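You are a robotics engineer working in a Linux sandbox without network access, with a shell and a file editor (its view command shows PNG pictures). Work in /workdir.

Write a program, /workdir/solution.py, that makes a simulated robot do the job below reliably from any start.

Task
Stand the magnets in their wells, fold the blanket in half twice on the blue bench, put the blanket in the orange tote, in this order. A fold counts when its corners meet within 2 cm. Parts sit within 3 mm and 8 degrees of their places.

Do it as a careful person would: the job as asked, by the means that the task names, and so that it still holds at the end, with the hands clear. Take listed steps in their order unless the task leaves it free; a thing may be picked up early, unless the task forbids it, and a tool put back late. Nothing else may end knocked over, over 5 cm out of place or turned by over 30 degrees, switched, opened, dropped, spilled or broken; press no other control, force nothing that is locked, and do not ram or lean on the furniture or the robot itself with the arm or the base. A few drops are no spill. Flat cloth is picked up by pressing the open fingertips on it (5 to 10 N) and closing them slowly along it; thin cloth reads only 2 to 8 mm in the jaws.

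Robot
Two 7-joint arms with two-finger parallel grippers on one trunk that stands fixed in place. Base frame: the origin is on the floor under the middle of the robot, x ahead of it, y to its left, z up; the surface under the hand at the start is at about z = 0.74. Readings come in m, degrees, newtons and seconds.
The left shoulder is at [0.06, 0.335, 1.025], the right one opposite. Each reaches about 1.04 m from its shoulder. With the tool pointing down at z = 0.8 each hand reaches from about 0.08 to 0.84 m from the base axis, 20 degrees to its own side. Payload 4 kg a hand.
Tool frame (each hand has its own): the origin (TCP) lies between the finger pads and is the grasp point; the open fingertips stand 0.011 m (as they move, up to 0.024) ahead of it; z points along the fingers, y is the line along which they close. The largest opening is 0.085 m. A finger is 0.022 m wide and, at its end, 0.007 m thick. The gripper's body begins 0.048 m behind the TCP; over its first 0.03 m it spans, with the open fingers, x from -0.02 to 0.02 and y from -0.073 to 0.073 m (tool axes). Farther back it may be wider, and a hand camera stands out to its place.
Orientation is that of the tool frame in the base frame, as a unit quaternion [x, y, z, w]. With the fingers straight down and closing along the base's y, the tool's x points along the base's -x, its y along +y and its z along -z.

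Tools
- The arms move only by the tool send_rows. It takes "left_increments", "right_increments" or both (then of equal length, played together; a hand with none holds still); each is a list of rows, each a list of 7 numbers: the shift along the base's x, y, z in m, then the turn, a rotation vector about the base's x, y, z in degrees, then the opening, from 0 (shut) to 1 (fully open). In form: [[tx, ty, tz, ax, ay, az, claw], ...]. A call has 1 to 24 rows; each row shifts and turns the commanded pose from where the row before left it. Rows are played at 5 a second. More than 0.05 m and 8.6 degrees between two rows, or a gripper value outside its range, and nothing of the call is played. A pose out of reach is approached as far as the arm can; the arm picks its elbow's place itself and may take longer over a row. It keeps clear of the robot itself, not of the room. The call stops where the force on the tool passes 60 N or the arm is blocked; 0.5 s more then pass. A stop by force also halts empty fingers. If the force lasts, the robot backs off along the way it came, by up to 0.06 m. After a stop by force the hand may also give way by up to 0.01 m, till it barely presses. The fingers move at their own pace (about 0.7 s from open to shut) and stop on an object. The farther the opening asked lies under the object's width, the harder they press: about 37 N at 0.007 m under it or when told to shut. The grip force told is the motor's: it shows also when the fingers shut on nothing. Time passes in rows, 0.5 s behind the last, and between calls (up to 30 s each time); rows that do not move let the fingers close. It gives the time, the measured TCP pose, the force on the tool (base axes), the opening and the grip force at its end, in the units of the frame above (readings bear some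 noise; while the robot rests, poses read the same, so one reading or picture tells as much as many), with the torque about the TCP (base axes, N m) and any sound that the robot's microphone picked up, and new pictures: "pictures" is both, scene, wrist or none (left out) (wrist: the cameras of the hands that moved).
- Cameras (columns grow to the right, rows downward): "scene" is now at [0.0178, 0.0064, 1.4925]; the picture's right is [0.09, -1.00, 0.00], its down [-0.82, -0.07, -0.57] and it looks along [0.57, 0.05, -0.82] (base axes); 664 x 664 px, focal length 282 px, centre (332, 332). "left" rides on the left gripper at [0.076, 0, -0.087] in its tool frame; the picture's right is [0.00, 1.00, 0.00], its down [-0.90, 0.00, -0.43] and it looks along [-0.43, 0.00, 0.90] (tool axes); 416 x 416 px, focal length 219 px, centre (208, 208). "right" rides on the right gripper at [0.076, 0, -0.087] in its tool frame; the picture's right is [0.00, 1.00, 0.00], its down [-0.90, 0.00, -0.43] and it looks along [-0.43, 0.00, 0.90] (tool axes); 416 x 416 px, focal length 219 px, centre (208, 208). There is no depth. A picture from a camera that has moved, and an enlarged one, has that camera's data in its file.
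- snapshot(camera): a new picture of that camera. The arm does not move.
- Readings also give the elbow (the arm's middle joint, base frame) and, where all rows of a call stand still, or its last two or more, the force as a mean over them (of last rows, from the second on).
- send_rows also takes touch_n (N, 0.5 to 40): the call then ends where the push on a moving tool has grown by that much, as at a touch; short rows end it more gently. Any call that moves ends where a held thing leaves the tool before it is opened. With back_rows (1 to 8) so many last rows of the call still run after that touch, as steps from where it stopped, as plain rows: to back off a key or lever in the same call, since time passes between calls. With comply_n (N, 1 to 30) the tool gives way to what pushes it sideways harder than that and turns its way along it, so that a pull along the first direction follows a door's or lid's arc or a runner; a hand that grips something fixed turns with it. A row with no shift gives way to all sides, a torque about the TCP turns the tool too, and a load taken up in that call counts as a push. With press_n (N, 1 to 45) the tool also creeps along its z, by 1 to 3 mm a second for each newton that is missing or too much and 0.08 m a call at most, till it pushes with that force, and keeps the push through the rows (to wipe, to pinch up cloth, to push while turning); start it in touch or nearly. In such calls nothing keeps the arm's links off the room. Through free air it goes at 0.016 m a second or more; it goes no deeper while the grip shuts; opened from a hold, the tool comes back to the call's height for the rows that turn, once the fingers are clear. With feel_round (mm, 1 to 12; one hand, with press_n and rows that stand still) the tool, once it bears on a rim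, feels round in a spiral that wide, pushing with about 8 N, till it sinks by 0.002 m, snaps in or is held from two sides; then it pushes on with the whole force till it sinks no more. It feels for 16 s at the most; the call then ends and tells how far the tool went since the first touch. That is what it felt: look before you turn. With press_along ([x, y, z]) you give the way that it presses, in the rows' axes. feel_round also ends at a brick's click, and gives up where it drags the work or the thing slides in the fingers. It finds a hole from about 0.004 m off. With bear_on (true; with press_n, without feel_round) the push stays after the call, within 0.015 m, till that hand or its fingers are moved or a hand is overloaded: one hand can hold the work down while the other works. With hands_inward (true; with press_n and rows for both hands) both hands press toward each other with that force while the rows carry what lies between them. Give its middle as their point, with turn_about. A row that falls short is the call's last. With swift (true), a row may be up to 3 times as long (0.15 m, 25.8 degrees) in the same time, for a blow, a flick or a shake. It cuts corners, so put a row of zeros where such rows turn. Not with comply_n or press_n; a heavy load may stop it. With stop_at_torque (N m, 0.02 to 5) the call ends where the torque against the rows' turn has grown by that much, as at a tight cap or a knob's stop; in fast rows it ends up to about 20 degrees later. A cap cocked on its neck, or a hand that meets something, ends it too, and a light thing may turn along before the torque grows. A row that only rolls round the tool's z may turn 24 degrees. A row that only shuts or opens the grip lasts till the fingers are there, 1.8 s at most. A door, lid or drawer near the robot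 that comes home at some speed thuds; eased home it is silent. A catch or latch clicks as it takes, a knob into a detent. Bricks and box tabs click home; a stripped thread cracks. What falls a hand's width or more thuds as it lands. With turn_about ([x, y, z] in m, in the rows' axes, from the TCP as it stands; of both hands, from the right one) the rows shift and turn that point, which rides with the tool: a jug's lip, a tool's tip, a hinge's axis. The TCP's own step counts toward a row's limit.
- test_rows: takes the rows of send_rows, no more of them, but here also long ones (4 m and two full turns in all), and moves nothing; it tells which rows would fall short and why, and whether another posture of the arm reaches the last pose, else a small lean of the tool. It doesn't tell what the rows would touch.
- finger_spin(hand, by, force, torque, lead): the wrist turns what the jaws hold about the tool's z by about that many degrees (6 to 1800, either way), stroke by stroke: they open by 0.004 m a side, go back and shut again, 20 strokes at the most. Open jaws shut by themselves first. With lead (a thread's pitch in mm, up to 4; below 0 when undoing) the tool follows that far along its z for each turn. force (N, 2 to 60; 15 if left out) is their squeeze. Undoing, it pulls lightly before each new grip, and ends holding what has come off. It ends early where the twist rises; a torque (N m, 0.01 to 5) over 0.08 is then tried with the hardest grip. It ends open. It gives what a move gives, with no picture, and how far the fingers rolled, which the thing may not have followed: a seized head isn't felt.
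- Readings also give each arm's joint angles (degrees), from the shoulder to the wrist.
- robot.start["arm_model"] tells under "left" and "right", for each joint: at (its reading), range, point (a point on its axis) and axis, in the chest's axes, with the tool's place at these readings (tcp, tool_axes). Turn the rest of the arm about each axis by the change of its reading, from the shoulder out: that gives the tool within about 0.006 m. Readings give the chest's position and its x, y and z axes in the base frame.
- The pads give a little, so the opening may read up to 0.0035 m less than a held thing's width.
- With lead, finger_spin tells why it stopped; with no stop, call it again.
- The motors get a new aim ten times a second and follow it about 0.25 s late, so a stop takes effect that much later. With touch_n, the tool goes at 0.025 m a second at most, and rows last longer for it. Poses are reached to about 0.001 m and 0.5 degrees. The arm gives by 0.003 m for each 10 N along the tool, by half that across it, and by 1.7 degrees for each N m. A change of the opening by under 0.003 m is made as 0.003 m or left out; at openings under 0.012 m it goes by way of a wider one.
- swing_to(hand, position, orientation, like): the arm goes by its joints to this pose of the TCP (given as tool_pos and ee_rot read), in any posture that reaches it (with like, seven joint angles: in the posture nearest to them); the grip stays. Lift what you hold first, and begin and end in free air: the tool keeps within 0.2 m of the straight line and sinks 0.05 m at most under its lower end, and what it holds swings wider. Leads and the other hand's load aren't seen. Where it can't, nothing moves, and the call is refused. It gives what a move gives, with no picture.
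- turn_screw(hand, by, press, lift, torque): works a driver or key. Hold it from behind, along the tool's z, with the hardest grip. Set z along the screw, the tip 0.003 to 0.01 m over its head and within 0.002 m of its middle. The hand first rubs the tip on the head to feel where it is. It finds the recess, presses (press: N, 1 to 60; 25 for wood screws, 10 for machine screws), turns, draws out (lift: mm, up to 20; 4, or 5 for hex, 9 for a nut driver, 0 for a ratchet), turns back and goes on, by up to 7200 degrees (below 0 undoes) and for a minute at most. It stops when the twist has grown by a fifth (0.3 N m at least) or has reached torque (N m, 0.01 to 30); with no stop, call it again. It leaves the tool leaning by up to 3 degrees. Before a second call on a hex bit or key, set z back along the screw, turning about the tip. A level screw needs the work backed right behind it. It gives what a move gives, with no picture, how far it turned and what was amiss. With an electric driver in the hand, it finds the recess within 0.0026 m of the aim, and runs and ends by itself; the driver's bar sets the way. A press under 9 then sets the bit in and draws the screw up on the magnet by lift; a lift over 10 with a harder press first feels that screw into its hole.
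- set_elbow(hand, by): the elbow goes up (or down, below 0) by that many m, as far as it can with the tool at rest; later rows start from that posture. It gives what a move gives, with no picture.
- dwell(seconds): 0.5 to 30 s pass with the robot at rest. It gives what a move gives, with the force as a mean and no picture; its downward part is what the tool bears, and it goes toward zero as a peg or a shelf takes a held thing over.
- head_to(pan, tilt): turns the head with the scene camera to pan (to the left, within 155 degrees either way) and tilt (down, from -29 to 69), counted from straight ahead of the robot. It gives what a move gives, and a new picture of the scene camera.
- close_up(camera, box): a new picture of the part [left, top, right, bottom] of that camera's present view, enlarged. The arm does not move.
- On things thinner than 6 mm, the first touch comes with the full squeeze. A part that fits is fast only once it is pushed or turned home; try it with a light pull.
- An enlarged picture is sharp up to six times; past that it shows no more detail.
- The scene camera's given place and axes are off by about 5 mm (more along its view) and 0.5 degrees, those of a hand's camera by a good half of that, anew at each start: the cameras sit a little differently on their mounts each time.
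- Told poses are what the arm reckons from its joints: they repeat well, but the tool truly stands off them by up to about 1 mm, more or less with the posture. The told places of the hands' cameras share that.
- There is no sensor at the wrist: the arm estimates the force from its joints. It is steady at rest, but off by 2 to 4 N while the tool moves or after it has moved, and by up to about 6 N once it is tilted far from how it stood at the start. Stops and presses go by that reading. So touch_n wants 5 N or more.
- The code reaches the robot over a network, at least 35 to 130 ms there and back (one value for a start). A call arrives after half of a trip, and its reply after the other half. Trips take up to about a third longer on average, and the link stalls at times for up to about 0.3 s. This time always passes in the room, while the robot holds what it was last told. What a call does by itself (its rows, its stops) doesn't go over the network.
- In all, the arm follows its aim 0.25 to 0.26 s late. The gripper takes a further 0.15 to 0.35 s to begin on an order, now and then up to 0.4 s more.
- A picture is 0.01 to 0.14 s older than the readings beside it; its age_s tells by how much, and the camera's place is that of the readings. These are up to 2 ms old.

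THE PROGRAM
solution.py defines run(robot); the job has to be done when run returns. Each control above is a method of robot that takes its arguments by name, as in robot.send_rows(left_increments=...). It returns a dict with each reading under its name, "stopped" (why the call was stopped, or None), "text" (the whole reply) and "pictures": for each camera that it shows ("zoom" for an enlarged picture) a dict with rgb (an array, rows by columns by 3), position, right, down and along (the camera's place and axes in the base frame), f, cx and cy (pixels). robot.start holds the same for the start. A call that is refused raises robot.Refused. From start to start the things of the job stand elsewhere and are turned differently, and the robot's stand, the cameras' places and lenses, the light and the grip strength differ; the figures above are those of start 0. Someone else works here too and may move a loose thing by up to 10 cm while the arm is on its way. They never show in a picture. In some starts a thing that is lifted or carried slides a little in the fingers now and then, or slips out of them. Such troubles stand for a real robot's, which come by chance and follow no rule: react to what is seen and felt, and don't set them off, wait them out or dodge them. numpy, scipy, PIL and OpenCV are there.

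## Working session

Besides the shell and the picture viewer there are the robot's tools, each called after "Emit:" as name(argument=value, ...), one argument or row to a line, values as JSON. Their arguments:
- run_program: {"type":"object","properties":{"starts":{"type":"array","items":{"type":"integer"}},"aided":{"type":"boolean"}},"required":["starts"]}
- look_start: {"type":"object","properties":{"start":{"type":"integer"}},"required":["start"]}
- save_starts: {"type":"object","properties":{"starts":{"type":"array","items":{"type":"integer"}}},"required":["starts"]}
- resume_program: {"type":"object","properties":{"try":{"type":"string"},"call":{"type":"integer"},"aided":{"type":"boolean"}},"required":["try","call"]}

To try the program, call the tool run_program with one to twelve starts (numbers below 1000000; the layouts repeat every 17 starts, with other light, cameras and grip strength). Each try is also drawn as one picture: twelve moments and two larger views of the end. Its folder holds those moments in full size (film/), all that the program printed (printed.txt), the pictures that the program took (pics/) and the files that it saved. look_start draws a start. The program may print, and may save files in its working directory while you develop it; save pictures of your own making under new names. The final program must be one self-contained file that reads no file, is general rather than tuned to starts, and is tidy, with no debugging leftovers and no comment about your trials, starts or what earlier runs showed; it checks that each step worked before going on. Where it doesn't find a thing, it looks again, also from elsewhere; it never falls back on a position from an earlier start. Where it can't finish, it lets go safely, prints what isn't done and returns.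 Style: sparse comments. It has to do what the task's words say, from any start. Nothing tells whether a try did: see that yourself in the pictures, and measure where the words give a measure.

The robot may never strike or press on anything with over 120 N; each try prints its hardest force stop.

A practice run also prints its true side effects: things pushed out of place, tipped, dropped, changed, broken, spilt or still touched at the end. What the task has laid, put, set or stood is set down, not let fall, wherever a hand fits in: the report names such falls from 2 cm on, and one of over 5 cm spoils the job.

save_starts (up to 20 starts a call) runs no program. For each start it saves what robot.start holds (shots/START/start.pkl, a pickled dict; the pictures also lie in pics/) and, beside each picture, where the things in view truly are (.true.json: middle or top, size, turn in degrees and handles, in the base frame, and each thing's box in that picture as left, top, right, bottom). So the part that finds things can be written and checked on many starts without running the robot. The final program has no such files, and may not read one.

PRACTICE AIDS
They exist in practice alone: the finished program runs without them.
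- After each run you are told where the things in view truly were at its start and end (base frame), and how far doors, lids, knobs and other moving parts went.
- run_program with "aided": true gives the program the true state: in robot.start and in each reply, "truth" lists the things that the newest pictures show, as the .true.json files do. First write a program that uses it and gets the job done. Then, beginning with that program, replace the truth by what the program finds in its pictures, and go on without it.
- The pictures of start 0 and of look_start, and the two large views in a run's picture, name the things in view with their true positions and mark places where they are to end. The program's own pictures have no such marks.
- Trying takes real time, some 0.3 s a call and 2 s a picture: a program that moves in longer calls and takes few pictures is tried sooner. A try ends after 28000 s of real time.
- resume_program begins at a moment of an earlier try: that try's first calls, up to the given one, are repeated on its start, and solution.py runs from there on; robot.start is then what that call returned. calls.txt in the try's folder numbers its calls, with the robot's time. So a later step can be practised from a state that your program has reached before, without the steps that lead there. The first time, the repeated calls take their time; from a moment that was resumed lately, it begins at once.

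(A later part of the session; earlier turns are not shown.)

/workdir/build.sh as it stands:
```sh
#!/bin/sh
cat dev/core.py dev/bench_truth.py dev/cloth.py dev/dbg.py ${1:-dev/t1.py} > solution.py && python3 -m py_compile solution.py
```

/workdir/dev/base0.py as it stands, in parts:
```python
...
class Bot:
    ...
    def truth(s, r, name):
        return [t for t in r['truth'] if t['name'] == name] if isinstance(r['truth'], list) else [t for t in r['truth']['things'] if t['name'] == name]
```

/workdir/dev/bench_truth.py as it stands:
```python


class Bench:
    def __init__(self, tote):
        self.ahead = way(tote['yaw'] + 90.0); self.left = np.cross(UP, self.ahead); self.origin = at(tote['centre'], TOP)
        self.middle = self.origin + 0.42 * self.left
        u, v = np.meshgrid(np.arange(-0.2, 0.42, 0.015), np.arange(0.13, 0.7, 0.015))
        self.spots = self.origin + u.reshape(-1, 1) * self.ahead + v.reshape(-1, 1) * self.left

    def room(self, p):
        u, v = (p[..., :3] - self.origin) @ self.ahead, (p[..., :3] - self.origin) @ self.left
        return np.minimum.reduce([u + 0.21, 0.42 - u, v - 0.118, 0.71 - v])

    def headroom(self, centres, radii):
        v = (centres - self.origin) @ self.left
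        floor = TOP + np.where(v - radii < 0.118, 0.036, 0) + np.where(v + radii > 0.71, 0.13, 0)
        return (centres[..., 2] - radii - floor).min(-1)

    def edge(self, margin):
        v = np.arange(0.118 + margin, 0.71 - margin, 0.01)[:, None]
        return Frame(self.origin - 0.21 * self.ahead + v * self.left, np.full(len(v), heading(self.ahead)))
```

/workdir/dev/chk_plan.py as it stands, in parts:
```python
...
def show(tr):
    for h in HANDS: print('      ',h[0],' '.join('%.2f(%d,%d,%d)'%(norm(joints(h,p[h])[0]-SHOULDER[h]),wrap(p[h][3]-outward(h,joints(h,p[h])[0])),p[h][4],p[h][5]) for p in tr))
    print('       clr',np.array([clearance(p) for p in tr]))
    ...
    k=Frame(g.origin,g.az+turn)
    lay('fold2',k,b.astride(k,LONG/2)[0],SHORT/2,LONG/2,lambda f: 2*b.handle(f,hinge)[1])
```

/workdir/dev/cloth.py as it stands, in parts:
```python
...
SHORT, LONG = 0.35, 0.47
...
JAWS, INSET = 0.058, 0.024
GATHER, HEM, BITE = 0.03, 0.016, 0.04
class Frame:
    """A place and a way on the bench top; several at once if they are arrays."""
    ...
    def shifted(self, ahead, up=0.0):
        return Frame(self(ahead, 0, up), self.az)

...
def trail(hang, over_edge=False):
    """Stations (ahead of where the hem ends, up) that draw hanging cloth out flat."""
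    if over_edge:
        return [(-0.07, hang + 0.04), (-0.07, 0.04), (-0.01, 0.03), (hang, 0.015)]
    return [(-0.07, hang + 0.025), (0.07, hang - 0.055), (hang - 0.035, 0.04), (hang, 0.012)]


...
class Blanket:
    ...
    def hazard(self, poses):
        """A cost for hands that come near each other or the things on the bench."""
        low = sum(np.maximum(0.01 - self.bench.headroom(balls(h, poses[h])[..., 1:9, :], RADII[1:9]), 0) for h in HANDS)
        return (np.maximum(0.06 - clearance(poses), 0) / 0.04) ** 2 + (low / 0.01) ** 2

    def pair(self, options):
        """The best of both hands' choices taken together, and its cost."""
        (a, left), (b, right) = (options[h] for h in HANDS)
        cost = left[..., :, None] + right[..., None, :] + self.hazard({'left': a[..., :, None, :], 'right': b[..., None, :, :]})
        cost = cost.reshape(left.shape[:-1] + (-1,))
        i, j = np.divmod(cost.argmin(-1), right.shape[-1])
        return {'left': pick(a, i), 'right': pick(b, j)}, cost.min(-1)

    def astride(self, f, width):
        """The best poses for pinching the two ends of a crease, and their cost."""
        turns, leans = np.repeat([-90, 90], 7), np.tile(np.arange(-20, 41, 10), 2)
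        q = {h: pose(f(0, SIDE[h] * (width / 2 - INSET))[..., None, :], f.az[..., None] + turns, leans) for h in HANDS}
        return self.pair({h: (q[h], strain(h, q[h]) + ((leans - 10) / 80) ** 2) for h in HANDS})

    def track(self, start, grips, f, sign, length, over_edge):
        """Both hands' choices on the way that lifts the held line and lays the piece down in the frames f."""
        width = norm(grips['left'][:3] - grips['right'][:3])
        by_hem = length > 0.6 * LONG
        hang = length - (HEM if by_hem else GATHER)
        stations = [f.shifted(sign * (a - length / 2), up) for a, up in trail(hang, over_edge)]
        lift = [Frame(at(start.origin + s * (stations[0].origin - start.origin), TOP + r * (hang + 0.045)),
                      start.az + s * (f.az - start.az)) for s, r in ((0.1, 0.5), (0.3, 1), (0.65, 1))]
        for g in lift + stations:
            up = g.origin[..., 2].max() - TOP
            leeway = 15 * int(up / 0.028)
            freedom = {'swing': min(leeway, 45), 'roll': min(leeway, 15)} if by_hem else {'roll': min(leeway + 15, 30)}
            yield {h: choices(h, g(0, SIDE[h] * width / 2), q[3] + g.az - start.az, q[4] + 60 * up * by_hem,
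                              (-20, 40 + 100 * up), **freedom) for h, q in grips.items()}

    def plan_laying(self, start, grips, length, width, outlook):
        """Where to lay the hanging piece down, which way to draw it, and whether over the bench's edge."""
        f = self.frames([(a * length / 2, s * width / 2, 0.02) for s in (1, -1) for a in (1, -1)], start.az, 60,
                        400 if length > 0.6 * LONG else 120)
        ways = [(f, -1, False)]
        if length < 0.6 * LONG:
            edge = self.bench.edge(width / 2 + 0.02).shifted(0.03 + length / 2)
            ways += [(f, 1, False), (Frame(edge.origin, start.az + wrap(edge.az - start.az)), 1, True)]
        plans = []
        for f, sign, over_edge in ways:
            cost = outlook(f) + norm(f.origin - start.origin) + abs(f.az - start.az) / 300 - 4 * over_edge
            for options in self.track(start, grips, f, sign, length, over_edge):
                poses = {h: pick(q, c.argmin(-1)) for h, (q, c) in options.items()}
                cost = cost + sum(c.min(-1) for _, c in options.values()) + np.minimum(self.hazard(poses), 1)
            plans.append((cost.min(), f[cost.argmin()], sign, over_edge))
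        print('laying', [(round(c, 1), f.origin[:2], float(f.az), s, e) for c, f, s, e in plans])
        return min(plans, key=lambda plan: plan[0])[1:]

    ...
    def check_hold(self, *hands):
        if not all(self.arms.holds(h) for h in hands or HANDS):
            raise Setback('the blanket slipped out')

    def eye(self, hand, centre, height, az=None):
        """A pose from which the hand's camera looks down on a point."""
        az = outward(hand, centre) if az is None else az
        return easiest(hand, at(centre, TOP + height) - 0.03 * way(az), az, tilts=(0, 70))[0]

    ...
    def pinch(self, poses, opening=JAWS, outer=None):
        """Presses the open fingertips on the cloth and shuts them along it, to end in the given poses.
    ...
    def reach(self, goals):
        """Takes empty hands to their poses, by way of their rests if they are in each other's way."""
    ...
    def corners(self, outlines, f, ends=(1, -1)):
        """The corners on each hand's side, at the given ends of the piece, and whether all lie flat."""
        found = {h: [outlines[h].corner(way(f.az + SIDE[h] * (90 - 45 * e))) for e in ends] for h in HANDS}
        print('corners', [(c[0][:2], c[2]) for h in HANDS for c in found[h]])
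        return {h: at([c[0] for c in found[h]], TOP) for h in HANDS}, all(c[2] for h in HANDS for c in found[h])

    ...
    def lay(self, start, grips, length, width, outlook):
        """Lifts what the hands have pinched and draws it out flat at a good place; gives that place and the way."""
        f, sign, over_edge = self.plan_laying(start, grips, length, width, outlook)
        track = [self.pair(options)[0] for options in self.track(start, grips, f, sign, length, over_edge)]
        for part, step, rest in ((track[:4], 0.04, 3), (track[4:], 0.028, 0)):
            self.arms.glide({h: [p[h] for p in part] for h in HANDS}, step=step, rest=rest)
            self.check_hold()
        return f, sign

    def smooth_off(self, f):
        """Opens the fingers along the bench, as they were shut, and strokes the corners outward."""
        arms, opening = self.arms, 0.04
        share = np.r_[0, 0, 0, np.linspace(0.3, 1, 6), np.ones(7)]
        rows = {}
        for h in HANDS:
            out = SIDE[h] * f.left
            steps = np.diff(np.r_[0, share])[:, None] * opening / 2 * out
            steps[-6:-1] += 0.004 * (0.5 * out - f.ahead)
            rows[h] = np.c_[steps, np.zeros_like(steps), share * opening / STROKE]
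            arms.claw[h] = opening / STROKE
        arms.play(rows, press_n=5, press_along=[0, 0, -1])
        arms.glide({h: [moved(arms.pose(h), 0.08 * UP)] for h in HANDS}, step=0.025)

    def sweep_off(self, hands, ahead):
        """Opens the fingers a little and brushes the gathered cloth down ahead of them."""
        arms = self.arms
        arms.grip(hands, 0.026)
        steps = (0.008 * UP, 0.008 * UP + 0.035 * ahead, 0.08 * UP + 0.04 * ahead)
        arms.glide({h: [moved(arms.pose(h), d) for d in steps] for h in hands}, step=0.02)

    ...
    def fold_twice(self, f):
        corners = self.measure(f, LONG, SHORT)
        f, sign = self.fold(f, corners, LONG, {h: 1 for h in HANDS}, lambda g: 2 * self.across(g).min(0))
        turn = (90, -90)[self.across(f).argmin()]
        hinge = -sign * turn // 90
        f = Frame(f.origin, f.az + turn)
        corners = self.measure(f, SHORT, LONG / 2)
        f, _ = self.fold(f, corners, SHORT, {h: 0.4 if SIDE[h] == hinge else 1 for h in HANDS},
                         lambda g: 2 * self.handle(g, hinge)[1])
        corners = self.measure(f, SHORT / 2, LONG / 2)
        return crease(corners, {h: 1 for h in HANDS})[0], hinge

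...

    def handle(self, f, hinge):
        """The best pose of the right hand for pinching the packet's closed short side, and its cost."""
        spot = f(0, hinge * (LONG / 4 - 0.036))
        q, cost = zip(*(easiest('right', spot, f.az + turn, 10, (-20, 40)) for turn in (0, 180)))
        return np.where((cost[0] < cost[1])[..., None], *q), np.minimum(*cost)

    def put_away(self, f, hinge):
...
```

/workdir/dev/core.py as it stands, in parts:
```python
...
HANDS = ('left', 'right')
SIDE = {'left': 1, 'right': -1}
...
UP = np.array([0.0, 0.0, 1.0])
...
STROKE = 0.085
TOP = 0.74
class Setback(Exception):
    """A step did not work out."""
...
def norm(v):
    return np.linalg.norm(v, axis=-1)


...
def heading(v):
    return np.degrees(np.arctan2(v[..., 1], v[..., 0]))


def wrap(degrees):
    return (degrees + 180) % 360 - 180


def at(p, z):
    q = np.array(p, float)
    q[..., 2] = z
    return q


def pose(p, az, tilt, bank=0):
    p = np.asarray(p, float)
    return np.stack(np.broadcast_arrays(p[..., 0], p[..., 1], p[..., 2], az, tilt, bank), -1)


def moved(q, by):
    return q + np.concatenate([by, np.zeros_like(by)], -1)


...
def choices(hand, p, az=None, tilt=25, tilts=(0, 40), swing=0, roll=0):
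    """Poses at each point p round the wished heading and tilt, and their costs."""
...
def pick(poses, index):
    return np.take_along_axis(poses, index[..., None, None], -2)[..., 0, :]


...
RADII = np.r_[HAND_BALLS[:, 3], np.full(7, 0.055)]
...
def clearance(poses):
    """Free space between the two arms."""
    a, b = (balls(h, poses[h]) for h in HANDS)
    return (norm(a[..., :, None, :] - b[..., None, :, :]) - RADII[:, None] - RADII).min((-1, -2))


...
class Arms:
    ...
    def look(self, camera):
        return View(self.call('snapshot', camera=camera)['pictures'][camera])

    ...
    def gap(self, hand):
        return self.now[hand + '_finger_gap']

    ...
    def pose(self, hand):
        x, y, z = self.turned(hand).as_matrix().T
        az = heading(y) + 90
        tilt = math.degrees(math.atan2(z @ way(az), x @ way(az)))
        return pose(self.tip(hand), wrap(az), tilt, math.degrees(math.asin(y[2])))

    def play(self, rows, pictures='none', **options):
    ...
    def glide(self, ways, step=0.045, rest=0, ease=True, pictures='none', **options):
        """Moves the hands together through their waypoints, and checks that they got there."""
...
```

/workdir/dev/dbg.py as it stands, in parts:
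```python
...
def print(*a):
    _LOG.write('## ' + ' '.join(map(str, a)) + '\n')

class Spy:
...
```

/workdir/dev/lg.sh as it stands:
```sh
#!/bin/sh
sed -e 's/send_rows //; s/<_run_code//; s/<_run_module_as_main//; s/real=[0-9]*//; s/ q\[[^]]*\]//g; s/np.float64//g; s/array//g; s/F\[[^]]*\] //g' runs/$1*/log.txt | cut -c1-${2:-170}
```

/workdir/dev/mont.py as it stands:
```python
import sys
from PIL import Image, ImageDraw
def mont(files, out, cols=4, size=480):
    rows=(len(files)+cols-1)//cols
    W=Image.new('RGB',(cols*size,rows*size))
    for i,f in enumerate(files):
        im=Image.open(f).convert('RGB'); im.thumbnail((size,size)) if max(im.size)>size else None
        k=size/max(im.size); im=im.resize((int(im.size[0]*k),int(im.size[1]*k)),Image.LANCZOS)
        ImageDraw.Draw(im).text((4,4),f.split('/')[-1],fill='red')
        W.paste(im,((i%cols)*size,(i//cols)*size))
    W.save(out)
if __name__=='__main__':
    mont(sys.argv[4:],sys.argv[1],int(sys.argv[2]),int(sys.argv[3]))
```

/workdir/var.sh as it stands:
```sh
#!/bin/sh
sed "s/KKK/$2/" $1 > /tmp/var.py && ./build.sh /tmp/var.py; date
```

```bash
cd /workdir && python3 - <<'EOF'
s=open('dev/cloth.py').read()
old=s[s.index("    def track("):s.index("    def plan_laying(")]
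new='''    def track(self, start, grips, f, sign, length, over_edge):
        """Both hands' choices on the way that lifts the held line and lays the piece down in the frames f."""
        width = norm(grips['left'][:3] - grips['right'][:3])
        by_hem = length > 0.6 * LONG
        hang = length - (HEM if by_hem else GATHER)
        stations = [f.shifted(sign * (a - length / 2), up) for a, up in trail(hang, over_edge)]
        top = stations[0].origin[..., 2].max() - TOP + 0.02
        lift = [Frame(at(start.origin + s * (stations[0].origin - start.origin), TOP + r * top),
                      start.az + s * (f.az - start.az)) for s, r in ((0.1, 0.5), (0.3, 1), (0.65, 1))]
        for g in lift + stations:
            up = g.origin[..., 2].max() - TOP
            leeway = 15 * int(up / 0.028)
            freedom = {'swing': min(leeway, 45), 'roll': min(leeway, 30)} if by_hem else {'roll': min(leeway + 45, 60)}
            yield {h: choices(h, g(0, SIDE[h] * width / 2), q[3] + g.az - start.az, q[4] + 60 * up * by_hem,
                              (-20, 40 + 100 * up), **freedom) for h, q in grips.items()}

    def effort(self, track):
        """A quick estimate of a track's cost."""
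        return sum(sum(c.min(-1) for _, c in options.values())
                   + np.minimum(self.hazard({h: pick(q, c.argmin(-1)) for h, (q, c) in options.items()}), 1)
                   for options in track)

'''
s=s.replace(old,new)
old=s[s.index("            for options in self.track(start, grips, f, sign, length, over_edge):\n                poses"):s.index("            plans.append(")]
s=s.replace(old,"            cost = cost + self.effort(self.track(start, grips, f, sign, length, over_edge))\n")
old=s[s.index("        track = [self.pair(options)[0] for options in self.track(start, grips, f, sign, length, over_edge)]"):s.index("    def smooth_off(")]
new='''        self.follow(self.track(start, grips, f, sign, length, over_edge))
        return f, sign

    def follow(self, track):
        track = [self.pair(options)[0] for options in track]
        for part, step, rest in ((track[:4], 0.04, 3), (track[4:], 0.028, 0)):
            self.arms.glide({h: [p[h] for p in part] for h in HANDS}, step=step, rest=rest)
            self.check_hold()

'''
s=s.replace(old,new)
old=s[s.index("    def handle("):]
new='''    def put_away(self, hinge):
        """Takes the packet by both ends of its closed side, which lies ahead in the given frame, and draws it over the rim."""
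        bench, length = self.bench, SHORT / 2
        start, out = hinge.shifted(-GATHER), hinge.ahead
        if abs(wrap(start.az - heading(bench.ahead))) > 100:
            start = Frame(start.origin, start.az + 180)
        start = Frame(start.origin, heading(bench.ahead) + wrap(start.az - heading(bench.ahead)))
        plans = []
        for turn in (90, -90):
            places = bench.origin + np.arange(0.01, 0.05, 0.008)[:, None] * bench.ahead + 0.01 * bench.left + 0.008 * UP
            f = Frame(places, np.full(len(places), heading(bench.ahead) + turn))
            grips, cost = self.pair({h: choices(h, start(0, SIDE[h] * (LONG / 4 - INSET)), start.az - turn, 10, (-20, 40))
                                     for h in HANDS})
            cost = cost + self.effort(self.track(start, grips, f, -turn // 90, length, False))
            cost = cost + 10 * norm(places - places.mean(0))
            plans.append((cost.min(), grips, f[cost.argmin()], -turn // 90))
        print('put', [(p[0], p[2].origin, p[2].az) for p in plans])
        _, grips, f, sign = min(plans, key=lambda plan: plan[0])
        track = self.track(start, grips, f, sign, length, False)
        if self.arms is None: return grips, track
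        self.reach({h: moved(q, 0.06 * UP) for h, q in grips.items()})
        if not self.pinch(grips, outer={h: out for h in HANDS}):
            raise Setback('could not pinch the packet')
        self.follow(track)
        self.sweep_off(HANDS, -bench.left)
'''
s=s.replace(old,new)
s=s.replace("lambda g: 2 * self.handle(g, hinge)[1])","lambda g: 0)")
open('dev/cloth.py','w').write(s)
s=open('dev/bench_truth.py').read()
s=s.replace('''        floor = TOP + np.where(v - radii < 0.118, 0.036, 0) + np.where(v + radii > 0.71, 0.13, 0)
''','''        u = (centres - self.origin) @ self.ahead
        inside = np.maximum(abs(v) - 0.112, abs(u - 0.0275) - 0.145) + 0.7 * radii < 0
        floor = TOP + np.where(v - 0.7 * radii < 0.118, np.where(inside, 0.008, 0.036), 0) + np.where(v + radii > 0.71, 0.13, 0)
''')
open('dev/bench_truth.py','w').write(s)
s=open('dev/chk_plan.py').read()
s=s.replace("    lay('fold2',k,b.astride(k,LONG/2)[0],SHORT/2,LONG/2,lambda f: 2*b.handle(f,hinge)[1])","""    g,sign=lay('fold2',k,b.astride(k,LONG/2)[0],SHORT/2,LONG/2,lambda f: 0)
    gr,tr=b.put_away(Frame(g(sign*SHORT/4),g.az+90-90*sign)); show([gr]+[b.pair(o)[0] for o in tr])""")
open('dev/chk_plan.py','w').write(s)
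EOF
python3 dev/chk_plan.py 1 2 4 9 7
```

```text
===== 1
stage 0.1830106483451954
  stage [-0.09  0.51] -22.5
laying [(0.6, array([0.59, 0.12]), -7.5, -1, False)]
   sheet [0.07 0.39] -7.5 -1 False 3.0s
       l 0.38(-29,10,0) 0.46(-28,20,0) 0.59(-25,40,0) 0.62(-11,50,0) 0.63(0,70,0) 0.63(1,40,0) 0.38(1,0,0) 0.37(1,-5,0)
       r 0.54(-87,20,0) 0.59(-86,30,0) 0.63(-64,50,0) 0.61(-40,60,0) 0.64(-17,70,0) 0.63(-45,50,0) 0.43(-66,20,0) 0.41(-70,20,0)
       clr [0.13 0.12 0.15 0.15 0.15 0.13 0.13 0.13]
laying [(0.7, array([0.47, 0.11]), -7.5, -1, False), (0.4, array([0.59, 0.14]), -7.5, 1, False), (-3.2, array([0.46, 0.09]), 0.0, 1, True)]
   fold1 [-0.06  0.35] 0.0 1 True 13.4s
       l 0.56(-96,10,0) 0.55(-95,10,0) 0.55(-93,10,0) 0.45(-87,10,0) 0.36(-79,10,0) 0.34(-62,-10,15) 0.36(-83,10,15) 0.49(-85,10,0)
       r 0.56(56,10,0) 0.56(55,10,0) 0.57(54,10,0) 0.49(51,10,0) 0.42(44,10,0) 0.35(37,0,0) 0.35(51,10,0) 0.53(66,10,0)
       clr [0.14 0.14 0.14 0.14 0.14 0.07 0.14 0.14]
laying [(0.4, array([0.47, 0.2 ]), -75.0, -1, False), (0.7, array([0.49, 0.21]), -52.5, 1, False), (-2.5, array([0.43, 0.06]), 0.0, 1, True)]
   fold2 [-0.09  0.33] 0.0 1 True 14.2s
       l 0.60(24,-10,0) 0.59(32,-10,0) 0.57(48,-10,0) 0.46(71,-20,0) 0.36(102,-20,-15) 0.33(112,-10,-15) 0.36(100,-20,-15) 0.45(106,-10,0)
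       r 0.44(-71,30,0) 0.41(-63,30,0) 0.38(-42,30,0) 0.37(4,20,0) 0.35(48,20,0) 0.35(57,20,-15) 0.37(47,10,0) 0.45(72,30,0)
       clr [0.07 0.07 0.07 0.07 0.07 0.05 0.05 0.07]
put [(5.057792888016073, array([ 0.56, -0.26,  0.75]), array(90.)), (6.769733998216482, array([ 0.55, -0.26,  0.75]), array(-90.))]
       l 0.44(-77,15,0) 0.43(-68,20,0) 0.44(-41,20,0) 0.40(12,30,0) 0.50(65,40,0) 0.56(64,30,15) 0.59(65,30,15) 0.62(67,30,15)
       r 0.47(-113,-20,0) 0.51(-101,-20,0) 0.61(-79,-20,0) 0.62(-45,-10,-15) 0.63(-23,10,0) 0.62(-9,0,0) 0.61(-5,0,0) 0.60(-2,0,0)
       clr [0.06 0.07 0.07 0.08 0.06 0.06 0.06 0.05]
===== 2
stage 0.7447009569841241
  stage [-0.15  0.39] -7.5
laying [(6.4, array([0.71, 0.31]), -15.0, -1, False)]
   sheet [0.09 0.37] -15.0 -1 False 2.0s
       l 0.40(-25,10,0) 0.49(-26,20,0) 0.62(-27,40,0) 0.63(-2,60,0) 0.69(-1,80,0) 0.62(-5,60,0) 0.48(-35,10,0) 0.45(-37,10,0)
       r 0.61(-68,20,0) 0.63(-74,40,0) 0.62(-33,60,0) 0.64(0,70,0) 0.72(4,80,30) 0.65(-24,70,0) 0.62(-64,30,0) 0.65(-83,30,0)
       clr [0.13 0.13 0.17 0.18 0.18 0.16 0.13 0.09]
laying [(2.3, array([0.59, 0.26]), 0.0, -1, False), (1.1, array([0.59, 0.26]), 0.0, 1, False), (-3.1, array([0.56, 0.25]), 0.0, 1, True)]
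   fold1 [-0.06  0.31] 0.0 1 True 12.3s
       l 0.64(79,30,0) 0.62(81,30,0) 0.61(86,30,0) 0.51(95,30,0) 0.42(99,20,0) 0.40(104,30,-15) 0.39(105,30,0) 0.59(99,30,0)
       r 0.62(47,40,0) 0.60(48,40,0) 0.59(50,40,0) 0.52(53,40,0) 0.44(54,40,0) 0.45(44,20,0) 0.46(54,30,0) 0.64(65,30,0)
       clr [0.13 0.13 0.13 0.13 0.16 0.08 0.1  0.1 ]
laying [(1.2, array([0.62, 0.4 ]), -30.0, -1, False), (2.0, array([0.72, 0.25]), -30.0, 1, False), (-2.5, array([0.53, 0.4 ]), 0.0, 1, True)]
   fold2 [-0.09  0.47] 0.0 1 True 13.0s
       l 0.54(9,10,0) 0.52(6,10,15) 0.53(30,10,0) 0.47(52,10,0) 0.40(71,10,0) 0.39(55,-10,0) 0.39(74,10,0) 0.54(79,10,0)
       r 0.61(-71,40,0) 0.58(-63,40,0) 0.55(-44,40,0) 0.50(-4,40,0) 0.55(35,40,0) 0.57(33,30,0) 0.57(40,40,0) 0.63(47,40,15)
       clr [0.05 0.05 0.06 0.06 0.06 0.07 0.06 0.06]
put [(31.210267553640595, array([ 0.63, -0.06,  0.75]), array(90.)), (4.21194826512895, array([ 0.65, -0.06,  0.75]), array(-90.))]
       l 0.54(79,10,0) 0.56(73,10,0) 0.61(62,10,0) 0.65(41,10,0) 0.65(22,20,0) 0.65(27,20,15) 0.66(30,20,15) 0.64(27,20,30)
       r 0.68(50,40,0) 0.63(41,40,0) 0.57(20,40,0) 0.51(-20,40,0) 0.51(-61,50,0) 0.41(-46,40,0) 0.43(-49,40,15) 0.40(-34,30,0)
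       clr [0.06 0.06 0.06 0.06 0.07 0.05 0.05 0.05]
===== 4
stage 183.1085828496398
  stage [-0.09  0.31] 30.0
laying [(21.2, array([ 0.63, -0.31]), 45.0, -1, False)]
   sheet [-0.    0.45] 90.0 -1 False 2.7s
       l 0.63(40,20,0) 0.60(51,40,0) 0.61(46,60,0) 0.62(42,60,0) 0.64(39,60,0) 0.64(51,50,0) 0.67(105,-10,15) 0.74(102,-20,0)
       r 0.36(5,10,0) 0.44(7,20,0) 0.58(16,40,0) 0.63(10,50,0) 0.66(8,70,0) 0.63(16,50,0) 0.56(70,10,0) 0.54(74,10,0)
       clr [0.13 0.13 0.15 0.16 0.14 0.14 0.15 0.13]
laying [(4.8, array([ 0.6 , -0.36]), -7.5, -1, False), (2.7, array([ 0.6 , -0.36]), -7.5, 1, False), (-0.5, array([ 0.5 , -0.36]), -45.0, 1, True)]
   fold1 [-0.06  0.31] 0.0 1 True 13.4s
       l 0.60(4,20,0) 0.60(-6,20,0) 0.62(-30,20,0) 0.64(-67,20,0) 0.60(-98,20,-15) 0.62(-97,20,0) 0.60(-98,20,-15) 0.66(-92,10,-45)
       r 0.60(-45,20,0) 0.59(-54,20,0) 0.58(-73,20,0) 0.49(-101,10,0) 0.37(-110,-10,15) 0.34(-114,0,30) 0.35(-124,10,15) 0.44(-108,0,0)
       clr [0.11 0.11 0.11 0.12 0.17 0.15 0.13 0.14]
laying [(0.2, array([ 0.48, -0.37]), 45.0, -1, False), (0.1, array([ 0.48, -0.39]), 30.0, 1, False), (-1.6, array([ 0.45, -0.37]), -45.0, 1, True)]
   fold2 [-0.09  0.28] 0.0 1 True 14.1s
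       l 0.57(18,30,0) 0.56(6,30,0) 0.56(-18,30,0) 0.58(-60,30,0) 0.64(-93,30,0) 0.62(-93,30,0) 0.60(-93,30,-15) 0.67(-89,20,-30)
       r 0.56(-31,-10,0) 0.55(-38,-10,0) 0.52(-54,-10,0) 0.40(-84,-10,0) 0.33(-114,-10,15) 0.35(-117,0,30) 0.34(-119,0,15) 0.38(-106,-10,0)
       clr [0.07 0.07 0.07 0.07 0.08 0.07 0.07 0.07]
put [(181.67816268378658, array([ 0.34, -0.63,  0.75]), array(45.)), (592.7845995171446, array([ 0.34, -0.63,  0.75]), array(-135.))]
       l 0.83(-91,25,0) 0.65(-81,30,-30) 0.65(-66,50,-15) 0.63(-19,40,0) 0.64(24,40,15) 0.66(30,40,30) 0.68(33,40,30) 0.70(36,40,30)
       r 0.37(-106,-10,0) 0.42(-94,-10,0) 0.51(-74,-10,0) 0.58(-43,-10,0) 0.61(-14,-10,0) 0.46(10,10,-15) 0.46(15,10,-15) 0.45(8,10,0)
       clr [0.06 0.09 0.12 0.1  0.07 0.05 0.04 0.04]
===== 9
stage 0.17549417935688572
  stage [-0.03  0.49] 0.0
laying [(0.5, array([ 0.54, -0.08]), 7.5, -1, False)]
   sheet [0.07 0.43] 7.5 -1 False 2.0s
       l 0.40(34,10,0) 0.48(36,20,0) 0.60(41,40,0) 0.63(39,50,0) 0.63(16,60,0) 0.63(42,40,0) 0.40(62,10,0) 0.38(67,10,0)
       r 0.38(-27,10,0) 0.46(-27,20,0) 0.58(-25,40,0) 0.60(-14,50,0) 0.64(-5,60,0) 0.59(-6,40,0) 0.34(-8,0,0) 0.36(-8,-10,0)
       clr [0.13 0.13 0.13 0.13 0.15 0.13 0.13 0.13]
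laying [(0.6, array([ 0.42, -0.11]), 7.5, -1, False), (0.3, array([ 0.51, -0.1 ]), 7.5, 1, False), (-2.7, array([ 0.41, -0.11]), 0.0, 1, True)]
   fold1 [-0.06  0.4 ] 0.0 1 True 12.6s
       l 0.50(-57,10,0) 0.51(-56,10,0) 0.53(-53,10,0) 0.46(-46,10,0) 0.41(-33,10,0) 0.35(-28,0,0) 0.38(-36,0,0) 0.50(-61,10,0)
       r 0.51(92,10,0) 0.51(91,10,0) 0.51(90,10,0) 0.42(87,10,0) 0.34(65,0,0) 0.35(68,-10,-30) 0.34(66,-10,-15) 0.44(88,10,0)
       clr [0.14 0.14 0.14 0.14 0.11 0.08 0.07 0.14]
laying [(0.4, array([ 0.47, -0.22]), 67.5, -1, False), (0.6, array([ 0.53, -0.22]), 52.5, 1, False), (-2.6, array([ 0.38, -0.26]), 0.0, 1, True)]
   fold2 [-0.09  0.26] 0.0 1 True 13.4s
       l 0.46(78,30,0) 0.44(71,30,0) 0.43(53,30,0) 0.39(15,30,0) 0.42(-25,30,0) 0.42(-22,20,0) 0.45(-29,20,0) 0.50(-48,30,0)
       r 0.55(-24,-10,0) 0.53(-30,-10,0) 0.51(-41,-10,0) 0.39(-58,-10,0) 0.34(-61,-20,15) 0.34(-67,-20,30) 0.33(-66,-20,15) 0.39(-78,-10,0)
       clr [0.07 0.07 0.07 0.07 0.1  0.09 0.07 0.07]
put [(8.572738421512023, array([ 0.5 , -0.51,  0.75]), array(90.)), (78.69710223569341, array([ 0.48, -0.51,  0.75]), array(-90.))]
       l 0.52(-46,25,0) 0.50(-35,30,0) 0.52(-8,30,0) 0.59(37,30,0) 0.60(66,20,30) 0.64(69,20,45) 0.68(70,20,45) 0.72(71,20,45)
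       r 0.38(-78,-10,0) 0.44(-69,-10,0) 0.53(-52,-10,0) 0.60(-25,-10,0) 0.63(1,-10,0) 0.62(14,-10,0) 0.62(18,-10,0) 0.63(21,-10,0)
       clr [0.06 0.07 0.07 0.07 0.05 0.06 0.06 0.06]
===== 7
stage 0.1608173640598911
  stage [-0.09  0.46] 0.0
laying [(0.6, array([ 0.58, -0.03]), 0.0, -1, False)]
   sheet [0.06 0.43] 0.0 -1 False 1.9s
       l 0.39(32,10,0) 0.47(33,20,0) 0.60(35,40,0) 0.63(28,50,0) 0.64(24,70,0) 0.63(5,40,0) 0.37(40,10,0) 0.36(41,5,0)
       r 0.38(-31,10,0) 0.46(-31,20,0) 0.59(-31,40,0) 0.62(-23,50,0) 0.66(5,60,0) 0.62(-19,40,0) 0.38(-26,0,0) 0.37(-26,-5,0)
       clr [0.13 0.13 0.13 0.13 0.15 0.14 0.13 0.13]
laying [(0.7, array([ 0.46, -0.11]), 0.0, -1, False), (0.3, array([ 0.56, -0.05]), 0.0, 1, False), (-3.3, array([ 0.46, -0.08]), 0.0, 1, True)]
   fold1 [-0.06  0.38] 0.0 1 True 12.3s
       l 0.54(-72,10,0) 0.54(-71,10,0) 0.55(-67,10,0) 0.48(-58,10,0) 0.41(-45,10,0) 0.35(-38,0,0) 0.39(-45,0,0) 0.53(-66,10,0)
       r 0.52(79,10,0) 0.52(79,10,0) 0.53(79,10,0) 0.45(79,10,0) 0.36(78,10,0) 0.34(61,-10,-15) 0.36(82,10,-15) 0.49(84,10,0)
       clr [0.14 0.14 0.14 0.14 0.14 0.07 0.12 0.14]
laying [(1.1, array([ 0.49, -0.14]), 82.5, -1, False), (0.7, array([ 0.49, -0.17]), 60.0, 1, False), (-2.5, array([ 0.43, -0.06]), 0.0, 1, True)]
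   fold2 [-0.09  0.41] 0.0 1 True 13.1s
       l 0.44(71,30,0) 0.41(62,30,0) 0.38(42,30,0) 0.36(-5,20,0) 0.35(-48,20,0) 0.35(-57,20,15) 0.37(-47,10,0) 0.45(-72,30,0)
       r 0.61(-24,-10,0) 0.59(-32,-10,0) 0.57(-48,-10,0) 0.46(-71,-20,0) 0.36(-103,-20,15) 0.33(-112,-10,15) 0.36(-100,-20,15) 0.43(-99,-20,0)
       clr [0.07 0.07 0.07 0.07 0.07 0.05 0.05 0.1 ]
put [(6.992298801616126, array([ 0.55, -0.46,  0.75]), array(90.)), (47.85672474397194, array([ 0.53, -0.46,  0.75]), array(-90.))]
       l 0.45(-69,25,0) 0.43(-58,30,0) 0.45(-27,30,0) 0.52(28,30,0) 0.63(67,30,15) 0.68(65,20,30) 0.65(64,20,45) 0.69(66,20,45)
       r 0.44(-106,-10,0) 0.49(-93,-10,0) 0.57(-70,-10,0) 0.64(-35,-10,0) 0.56(5,10,-15) 0.61(10,0,0) 0.60(13,0,0) 0.61(17,0,0)
       clr [0.06 0.07 0.07 0.07 0.05 0.05 0.07 0.07]
```

```bash
cd /workdir && python3 - <<'EOF'
s=open('dev/core.py').read()
s=s.replace("""    return (norm(a[..., :, None, :] - b[..., None, :, :]) - RADII[:, None] - RADII).min((-1, -2))""",
"""    squares = (a * a).sum(-1)[..., :, None] + (b * b).sum(-1)[..., None, :] - 2 * a @ b.swapaxes(-1, -2)
    return (np.sqrt(abs(squares)) - (RADII[:, None] + RADII)).min((-1, -2))""")
open('dev/core.py','w').write(s)
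s=open('dev/cloth.py').read()
s=s.replace("lambda g: 0)","lambda g: 2 * self.astride(g, LONG / 2)[1])")
open('dev/cloth.py','w').write(s)
s=open('dev/chk_plan.py').read()
s=s.replace("lambda f: 0)","lambda g: 2 * b.astride(g, LONG / 2)[1])")
open('dev/chk_plan.py','w').write(s)
EOF
python3 dev/chk_plan.py 4 | tail -11
cat > dev/t11.py <<'EOF'

def run(robot):
    robot = Spy(robot)
    try:
        arms = Arms(robot)
        arms.look('scene')
        bench = Bench(dict(centre=[0.52,-0.265,0.756], yaw=-90))
        b = Blanket.__new__(Blanket); b.arms, b.bench = arms, bench
        mm = lambda x: np.round(1000 * np.array(x)).astype(int).tolist()
        def state(name):
            c = robot.corners(); print(name, mm(c - c.mean(0)), 'worst', mm(max(norm(p - q) for p in c for q in c)), [arms.gap(h) for h in HANDS], robot.truth['blanket']['top_z'])
        b.put_away(Frame(np.array([0.51, 0.042, TOP]), 0.0))
        state('FREE')
        b.reach({'right': b.eye('right', bench.origin + 0.03 * bench.ahead, 0.16, 0.0)})
        state('FREE')
    except Exception:
        print(_tb.format_exc())
        arms.look('scene')
EOF
./var.sh dev/t11.py "{}"
```

```text
       r 0.60(-45,20,0) 0.59(-54,20,0) 0.58(-73,20,0) 0.49(-101,10,0) 0.37(-110,-10,15) 0.34(-114,0,30) 0.35(-124,10,15) 0.44(-108,0,0)
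       clr [0.11 0.11 0.11 0.12 0.17 0.15 0.13 0.14]
laying [(0.4, array([ 0.48, -0.37]), 45.0, -1, False), (0.3, array([ 0.48, -0.39]), 30.0, 1, False), (109.4, array([ 0.44, -0.38]), -45.0, 1, True)]
   fold2 [-0.05  0.28] 75.0 1 False 5.4s
       l 0.57(18,30,0) 0.58(18,30,0) 0.61(17,30,0) 0.62(16,30,0) 0.63(14,30,0) 0.59(1,30,0) 0.58(-2,30,0) 0.59(-6,30,0)
       r 0.56(-31,-10,0) 0.57(-31,-10,0) 0.57(-30,-10,0) 0.54(-27,-10,0) 0.50(-23,-10,0) 0.54(-37,-10,0) 0.56(-41,-10,0) 0.58(-43,-10,0)
       clr [0.07 0.07 0.07 0.07 0.06 0.07 0.07 0.07]
put [(6.64030647578564, array([ 0.34, -0.63,  0.75]), array(45.)), (420.5633609220854, array([ 0.34, -0.63,  0.75]), array(-135.))]
       l 0.61(-5,25,0) 0.60(-2,30,0) 0.64(4,30,0) 0.63(18,40,0) 0.64(24,40,15) 0.66(30,40,30) 0.68(33,40,30) 0.70(36,40,30)
       r 0.57(-43,-10,0) 0.59(-40,-10,0) 0.62(-35,-10,0) 0.62(-24,-10,0) 0.61(-14,-10,0) 0.46(10,10,-15) 0.46(15,10,-15) 0.45(8,10,0)
       clr [0.06 0.07 0.07 0.08 0.07 0.05 0.04 0.04]
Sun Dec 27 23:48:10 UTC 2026
```

Emit:
resume_program(
  try="033_start1",
  call=122,
  aided=true,
)

```text
start 1: the program ran to its end; ended at 389 s after 10 calls; force stops 0; side effects: none; picture: runs/035_start1/film.png
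truly, at the start (base frame, m): magnet middle [0.575, -0.422, 0.757], turned 58.0 degrees; magnet middle [0.352, -0.42, 0.757], turned 84.0 degrees; magnet middle [0.464, -0.437, 0.757], turned -59.0 degrees; magnet middle [0.646, -0.451, 0.757], turned -143.0 degrees; magnet middle [0.78, -0.303, 0.757], turned -150.0 degrees; blanket middle [0.621, 0.149, 0.76], its own corners [[0.463, 0.176, 0.741], [0.582, 0.106, 0.741], [0.682, 0.225, 0.746], [0.626, 0.102, 0.741]], 23% lying open; blue bench top [0.625, 0.234, 0.74], turned 90.0 degrees; orange tote top [0.548, -0.265, 0.744], turned -90.0 degrees; spool washer middle [0.56, -0.585, 0.745], turned -90.0 degrees; small wire spool middle [0.45, -0.628, 0.769], turned -90.0 degrees; tote middle [0.52, -0.265, 0.756], turned -90.0 degrees; brake disc middle [0.56, -0.66, 0.745], turned -90.0 degrees; brake spring middle [0.61, -0.725, 0.75], turned -90.0 degrees; wing nut middle [0.61, -0.795, 0.75], turned -90.0 degrees
truly, at the end (base frame, m): magnet middle [0.575, -0.422, 0.757], turned 58.0 degrees; magnet middle [0.352, -0.42, 0.757], turned 84.0 degrees; magnet middle [0.464, -0.437, 0.757], turned -59.0 degrees; magnet middle [0.646, -0.451, 0.757], turned -143.0 degrees; magnet middle [0.78, -0.303, 0.757], turned -150.0 degrees; blanket middle [0.545, -0.242, 0.749], its own corners [[0.64, -0.146, 0.777], [0.665, -0.18, 0.752], [0.659, -0.157, 0.748], [0.654, -0.153, 0.761]], 27% lying open; blue bench top [0.625, 0.234, 0.74], turned 90.0 degrees; orange tote top [0.548, -0.265, 0.744], turned -90.0 degrees; tote middle [0.52, -0.265, 0.756], turned -90.0 degrees; firebrick liner middle [0.64, 0.474, 0.803], turned -90.0 degrees; firebrick liner middle [0.64, 0.526, 0.803], turned -90.0 degrees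; flue top middle [0.5, 0.497, 0.75], turned -90.0 degrees; liner comb middle [0.64, 0.5, 0.752], turned -90.0 degrees; fire grate middle [0.38, 0.5, 0.752], turned 0.0 degrees; spool washer middle [0.56, -0.585, 0.745], turned -90.0 degrees; burner foot plate middle [0.525, 0.675, 0.746], turned -90.0 degrees
```

```bash
cd /workdir; sh dev/lg.sh 035 220; python3 dev/mont.py v/m.png 4 416 $(ls runs/035*/film/*.png | tail -7) $(ls runs/035*/pics/*right.png | tail -1)
```

```text
[1] snapshot look t=None  scene
     c [[0.332, -0.072, 0.741], [0.347, -0.07, 0.745], [0.323, -0.069, 0.744], [0.332, -0.07, 0.743]] open 0.27 top 0.762
## put [((5.258970845948204), ([ 0.546, -0.255,  0.748]), (90.)), ((6.708499940852027), ([ 0.546, -0.255,  0.748]), (-90.))]
[2] reach<put_away t=365.4  right+left | l [0.48  0.135 0.8  ] gap 0.0847 g0.0 | r [ 0.48  -0.051  0.8  ] gap 0.0853 g0.0
[3] pinch<put_away t=367.0   | l [0.509 0.135 0.744] gap 0.0581 g0.1 | r [ 0.51  -0.052  0.744] gap 0.0585 g0.4
[4] pinch<put_away t=370.6   | l [0.485 0.134 0.746] gap 0.0044 g30.9 | r [ 0.485 -0.05   0.747] gap 0.0054 g5.5
     c [[0.335, -0.075, 0.741], [0.349, -0.072, 0.744], [0.326, -0.072, 0.744], [0.335, -0.073, 0.743]] open 0.24 top 0.762
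[5] pinch<put_away t=372.3   | l [0.482 0.136 0.765] gap 0.0044 g30.8 | r [ 0.483 -0.052  0.767] gap 0.0027 g30.6
     c [[0.333, -0.075, 0.741], [0.348, -0.072, 0.744], [0.325, -0.072, 0.744], [0.334, -0.073, 0.743]] open 0.24 top 0.78
[6] follow<put_away t=377.1   | l [ 0.453 -0.097  0.918] gap 0.0041 g30.8 | r [ 0.639 -0.098  0.919] gap 0.0024 g31.1
     c [[0.642, -0.094, 0.744], [0.661, -0.111, 0.777], [0.664, -0.106, 0.755], [0.657, -0.103, 0.752]] open 0.06 top 0.935
[7] follow<put_away t=380.5   | l [ 0.453 -0.313  0.762] gap 0.0041 g30.9 | r [ 0.64  -0.312  0.761] gap 0.0027 g30.8
     c [[0.641, -0.146, 0.776], [0.666, -0.18, 0.752], [0.659, -0.157, 0.749], [0.654, -0.153, 0.761]] open 0.25 top 0.776
[8] grip<sweep_off<put_away t=381.8   | l [ 0.453 -0.313  0.76 ] gap 0.0258 g0.1 | r [ 0.64  -0.312  0.759] gap 0.0255 g0.1
     c [[0.64, -0.146, 0.777], [0.665, -0.18, 0.752], [0.659, -0.157, 0.748], [0.654, -0.153, 0.761]] open 0.26 top 0.777
[9] sweep_off<put_away t=384.2   | l [ 0.453 -0.352  0.84 ] gap 0.0258 g0.0 | r [ 0.64  -0.352  0.84 ] gap 0.0255 g0.1
## FREE [[-15, 13, 17], [10, -21, -8], [4, 2, -12], [-1, 6, 1]] worst 49 [0.0258, 0.0255] 0.777
[10] reach t=389.3  right+left | l [0.533 0.494 1.06 ] gap 0.0853 g0.1 | r [ 0.52  -0.266  0.899] gap 0.0853 g0.0
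## FREE [[-15, 13, 17], [10, -21, -8], [4, 2, -12], [-1, 6, 1]] worst 49 [0.0853, 0.0853] 0.777
```

View /workdir/v/m.png

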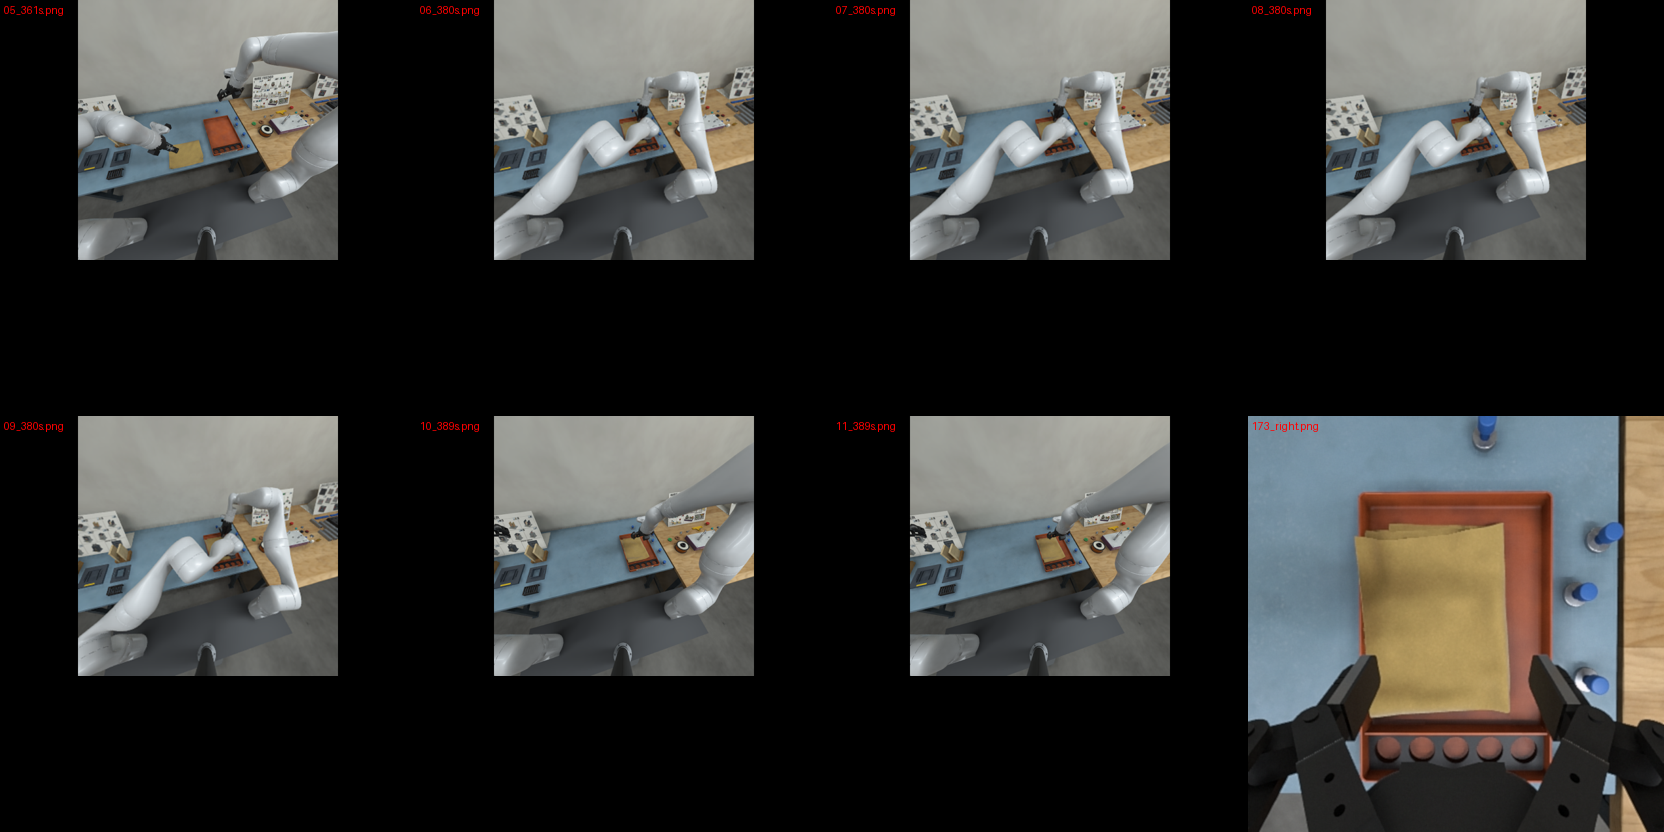

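```bash
cd /workdir && cat > dev/t11.py <<'EOF'

def run(robot):
    robot = Spy(robot)
    try:
        arms = Arms(robot)
        arms.look('scene')
        bench = Bench(dict(centre=[0.52,-0.265,0.756], yaw=-90))
        b = Blanket.__new__(Blanket); b.arms, b.bench = arms, bench
        O = dict(shut=0.0, bite=0.03, inset=0.026, opening=0.058, tilts=(-10, 30), side=1, force=8)
        O.update(KKK); print(O)
        mm = lambda x: np.round(1000 * np.array(x)).astype(int).tolist()
        def state(name, g):
            c = robot.corners(); d = c - c[3]
            print(name, mm(np.c_[d @ g.ahead, d @ g.left, d[:, 2]][:3]), 'worst', mm(max(norm(p - q) for p in c for q in c)), [(arms.gap(h), arms.now[h + '_grasp_force']) for h in HANDS], robot.truth['blanket']['top_z'])
        start = Frame(np.array([0.51 - O['bite'], 0.042, TOP]), 0.0)
        w = LONG / 4 - O['inset']
        grips = {h: pose(start(0, SIDE[h] * w), 90, t) for h, t in zip(HANDS, O['tilts'])}
        print('clear', clearance(grips))
        b.reach({h: moved(q, 0.06 * UP) for h, q in grips.items()})
        state('START', start)
        opening = O['opening']; travel = opening / 2 * start.ahead
        for h in HANDS: arms.claw[h] = opening / STROKE
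        arms.glide({h: [moved(q, travel + up * UP) for up in (0.05, 0.0045)] for h, q in grips.items()})
        widths = np.r_[np.full(3, opening), np.linspace(opening, 0.014, round(opening / 0.007)), O['shut'], O['shut']]
        creep = np.diff(np.r_[opening, np.maximum(widths, 0.004)]) / opening
        arms.play({h: np.c_[creep[:, None] * travel, np.zeros((len(widths), 3)), widths / STROKE] for h in HANDS}, press_n=O['force'], press_along=[0, 0, -1])
        for h in HANDS: arms.claw[h] = O['shut'] / STROKE
        arms.look('right')
        hang = 0.183 - O['bite']
        arms.glide({h: [moved(q, (hang + 0.05) * UP)] for h, q in grips.items()}, step=0.035, rest=3)
        state('HANG', start)
        f = Frame(np.array([0.5475, -0.265, TOP + 0.008]), -90.0)
        def poses(g): return {h: pose(g(0, SIDE[h] * w), 90 + g.az, t, 15 * (h == 'left')) for h, t in zip(HANDS, O['tilts'])}
        st = [f.shifted(a - 0.09, up) for a, up in trail(hang)]
        arms.glide({h: [poses(st[0].shifted(0, 0.02))[h]] for h in HANDS}, step=0.035, rest=2)
        state('HANG', f)
        arms.glide({h: [poses(g)[h] for g in st] for h in HANDS}, step=0.028)
        b.sweep_off(HANDS, f.ahead)
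        state('FREE', f)
        arms.look('right')
    except Exception:
        print(_tb.format_exc())
        arms.look('scene')
EOF
./var.sh dev/t11.py "dict(tilts=(5,35))"
```

```text
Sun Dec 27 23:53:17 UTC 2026
```

Emit:
resume_program(
  try="033_start1",
  call=122,
  aided=true,
)

```text
start 1: the program ran to its end; ended at 385 s after 9 calls; force stops 0; side effects: spark blanket is still touched; picture: runs/036_start1/film.png
truly, at the start (base frame, m): magnet middle [0.575, -0.422, 0.757], turned 58.0 degrees; magnet middle [0.352, -0.42, 0.757], turned 84.0 degrees; magnet middle [0.464, -0.437, 0.757], turned -59.0 degrees; magnet middle [0.646, -0.451, 0.757], turned -143.0 degrees; magnet middle [0.78, -0.303, 0.757], turned -150.0 degrees; blanket middle [0.621, 0.149, 0.76], its own corners [[0.463, 0.176, 0.741], [0.582, 0.106, 0.741], [0.682, 0.225, 0.746], [0.626, 0.102, 0.741]], 23% lying open; blue bench top [0.625, 0.234, 0.74], turned 90.0 degrees; orange tote top [0.548, -0.265, 0.744], turned -90.0 degrees; spool washer middle [0.56, -0.585, 0.745], turned -90.0 degrees; small wire spool middle [0.45, -0.628, 0.769], turned -90.0 degrees; tote middle [0.52, -0.265, 0.756], turned -90.0 degrees; brake disc middle [0.56, -0.66, 0.745], turned -90.0 degrees; brake spring middle [0.61, -0.725, 0.75], turned -90.0 degrees; wing nut middle [0.61, -0.795, 0.75], turned -90.0 degrees
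truly, at the end (base frame, m): magnet middle [0.575, -0.422, 0.757], turned 58.0 degrees; magnet middle [0.352, -0.42, 0.757], turned 84.0 degrees; magnet middle [0.464, -0.437, 0.757], turned -59.0 degrees; magnet middle [0.646, -0.451, 0.757], turned -143.0 degrees; magnet middle [0.78, -0.303, 0.757], turned -150.0 degrees; blanket middle [0.573, -0.165, 0.789], its own corners [[0.447, -0.124, 0.741], [0.434, -0.136, 0.765], [0.553, -0.065, 0.743], [0.55, -0.076, 0.741]], 21% lying open; blue bench top [0.625, 0.234, 0.74], turned 90.0 degrees; orange tote top [0.548, -0.265, 0.744], turned -90.0 degrees; tote middle [0.52, -0.265, 0.756], turned -90.0 degrees; small wire spool middle [0.45, -0.628, 0.769], turned -90.0 degrees
```

```bash
cd /workdir && ./var.sh dev/t11.py "dict(tilts=(5,35), shut=0.0045, bite=0.036)"
```

```text
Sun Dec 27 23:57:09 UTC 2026
```

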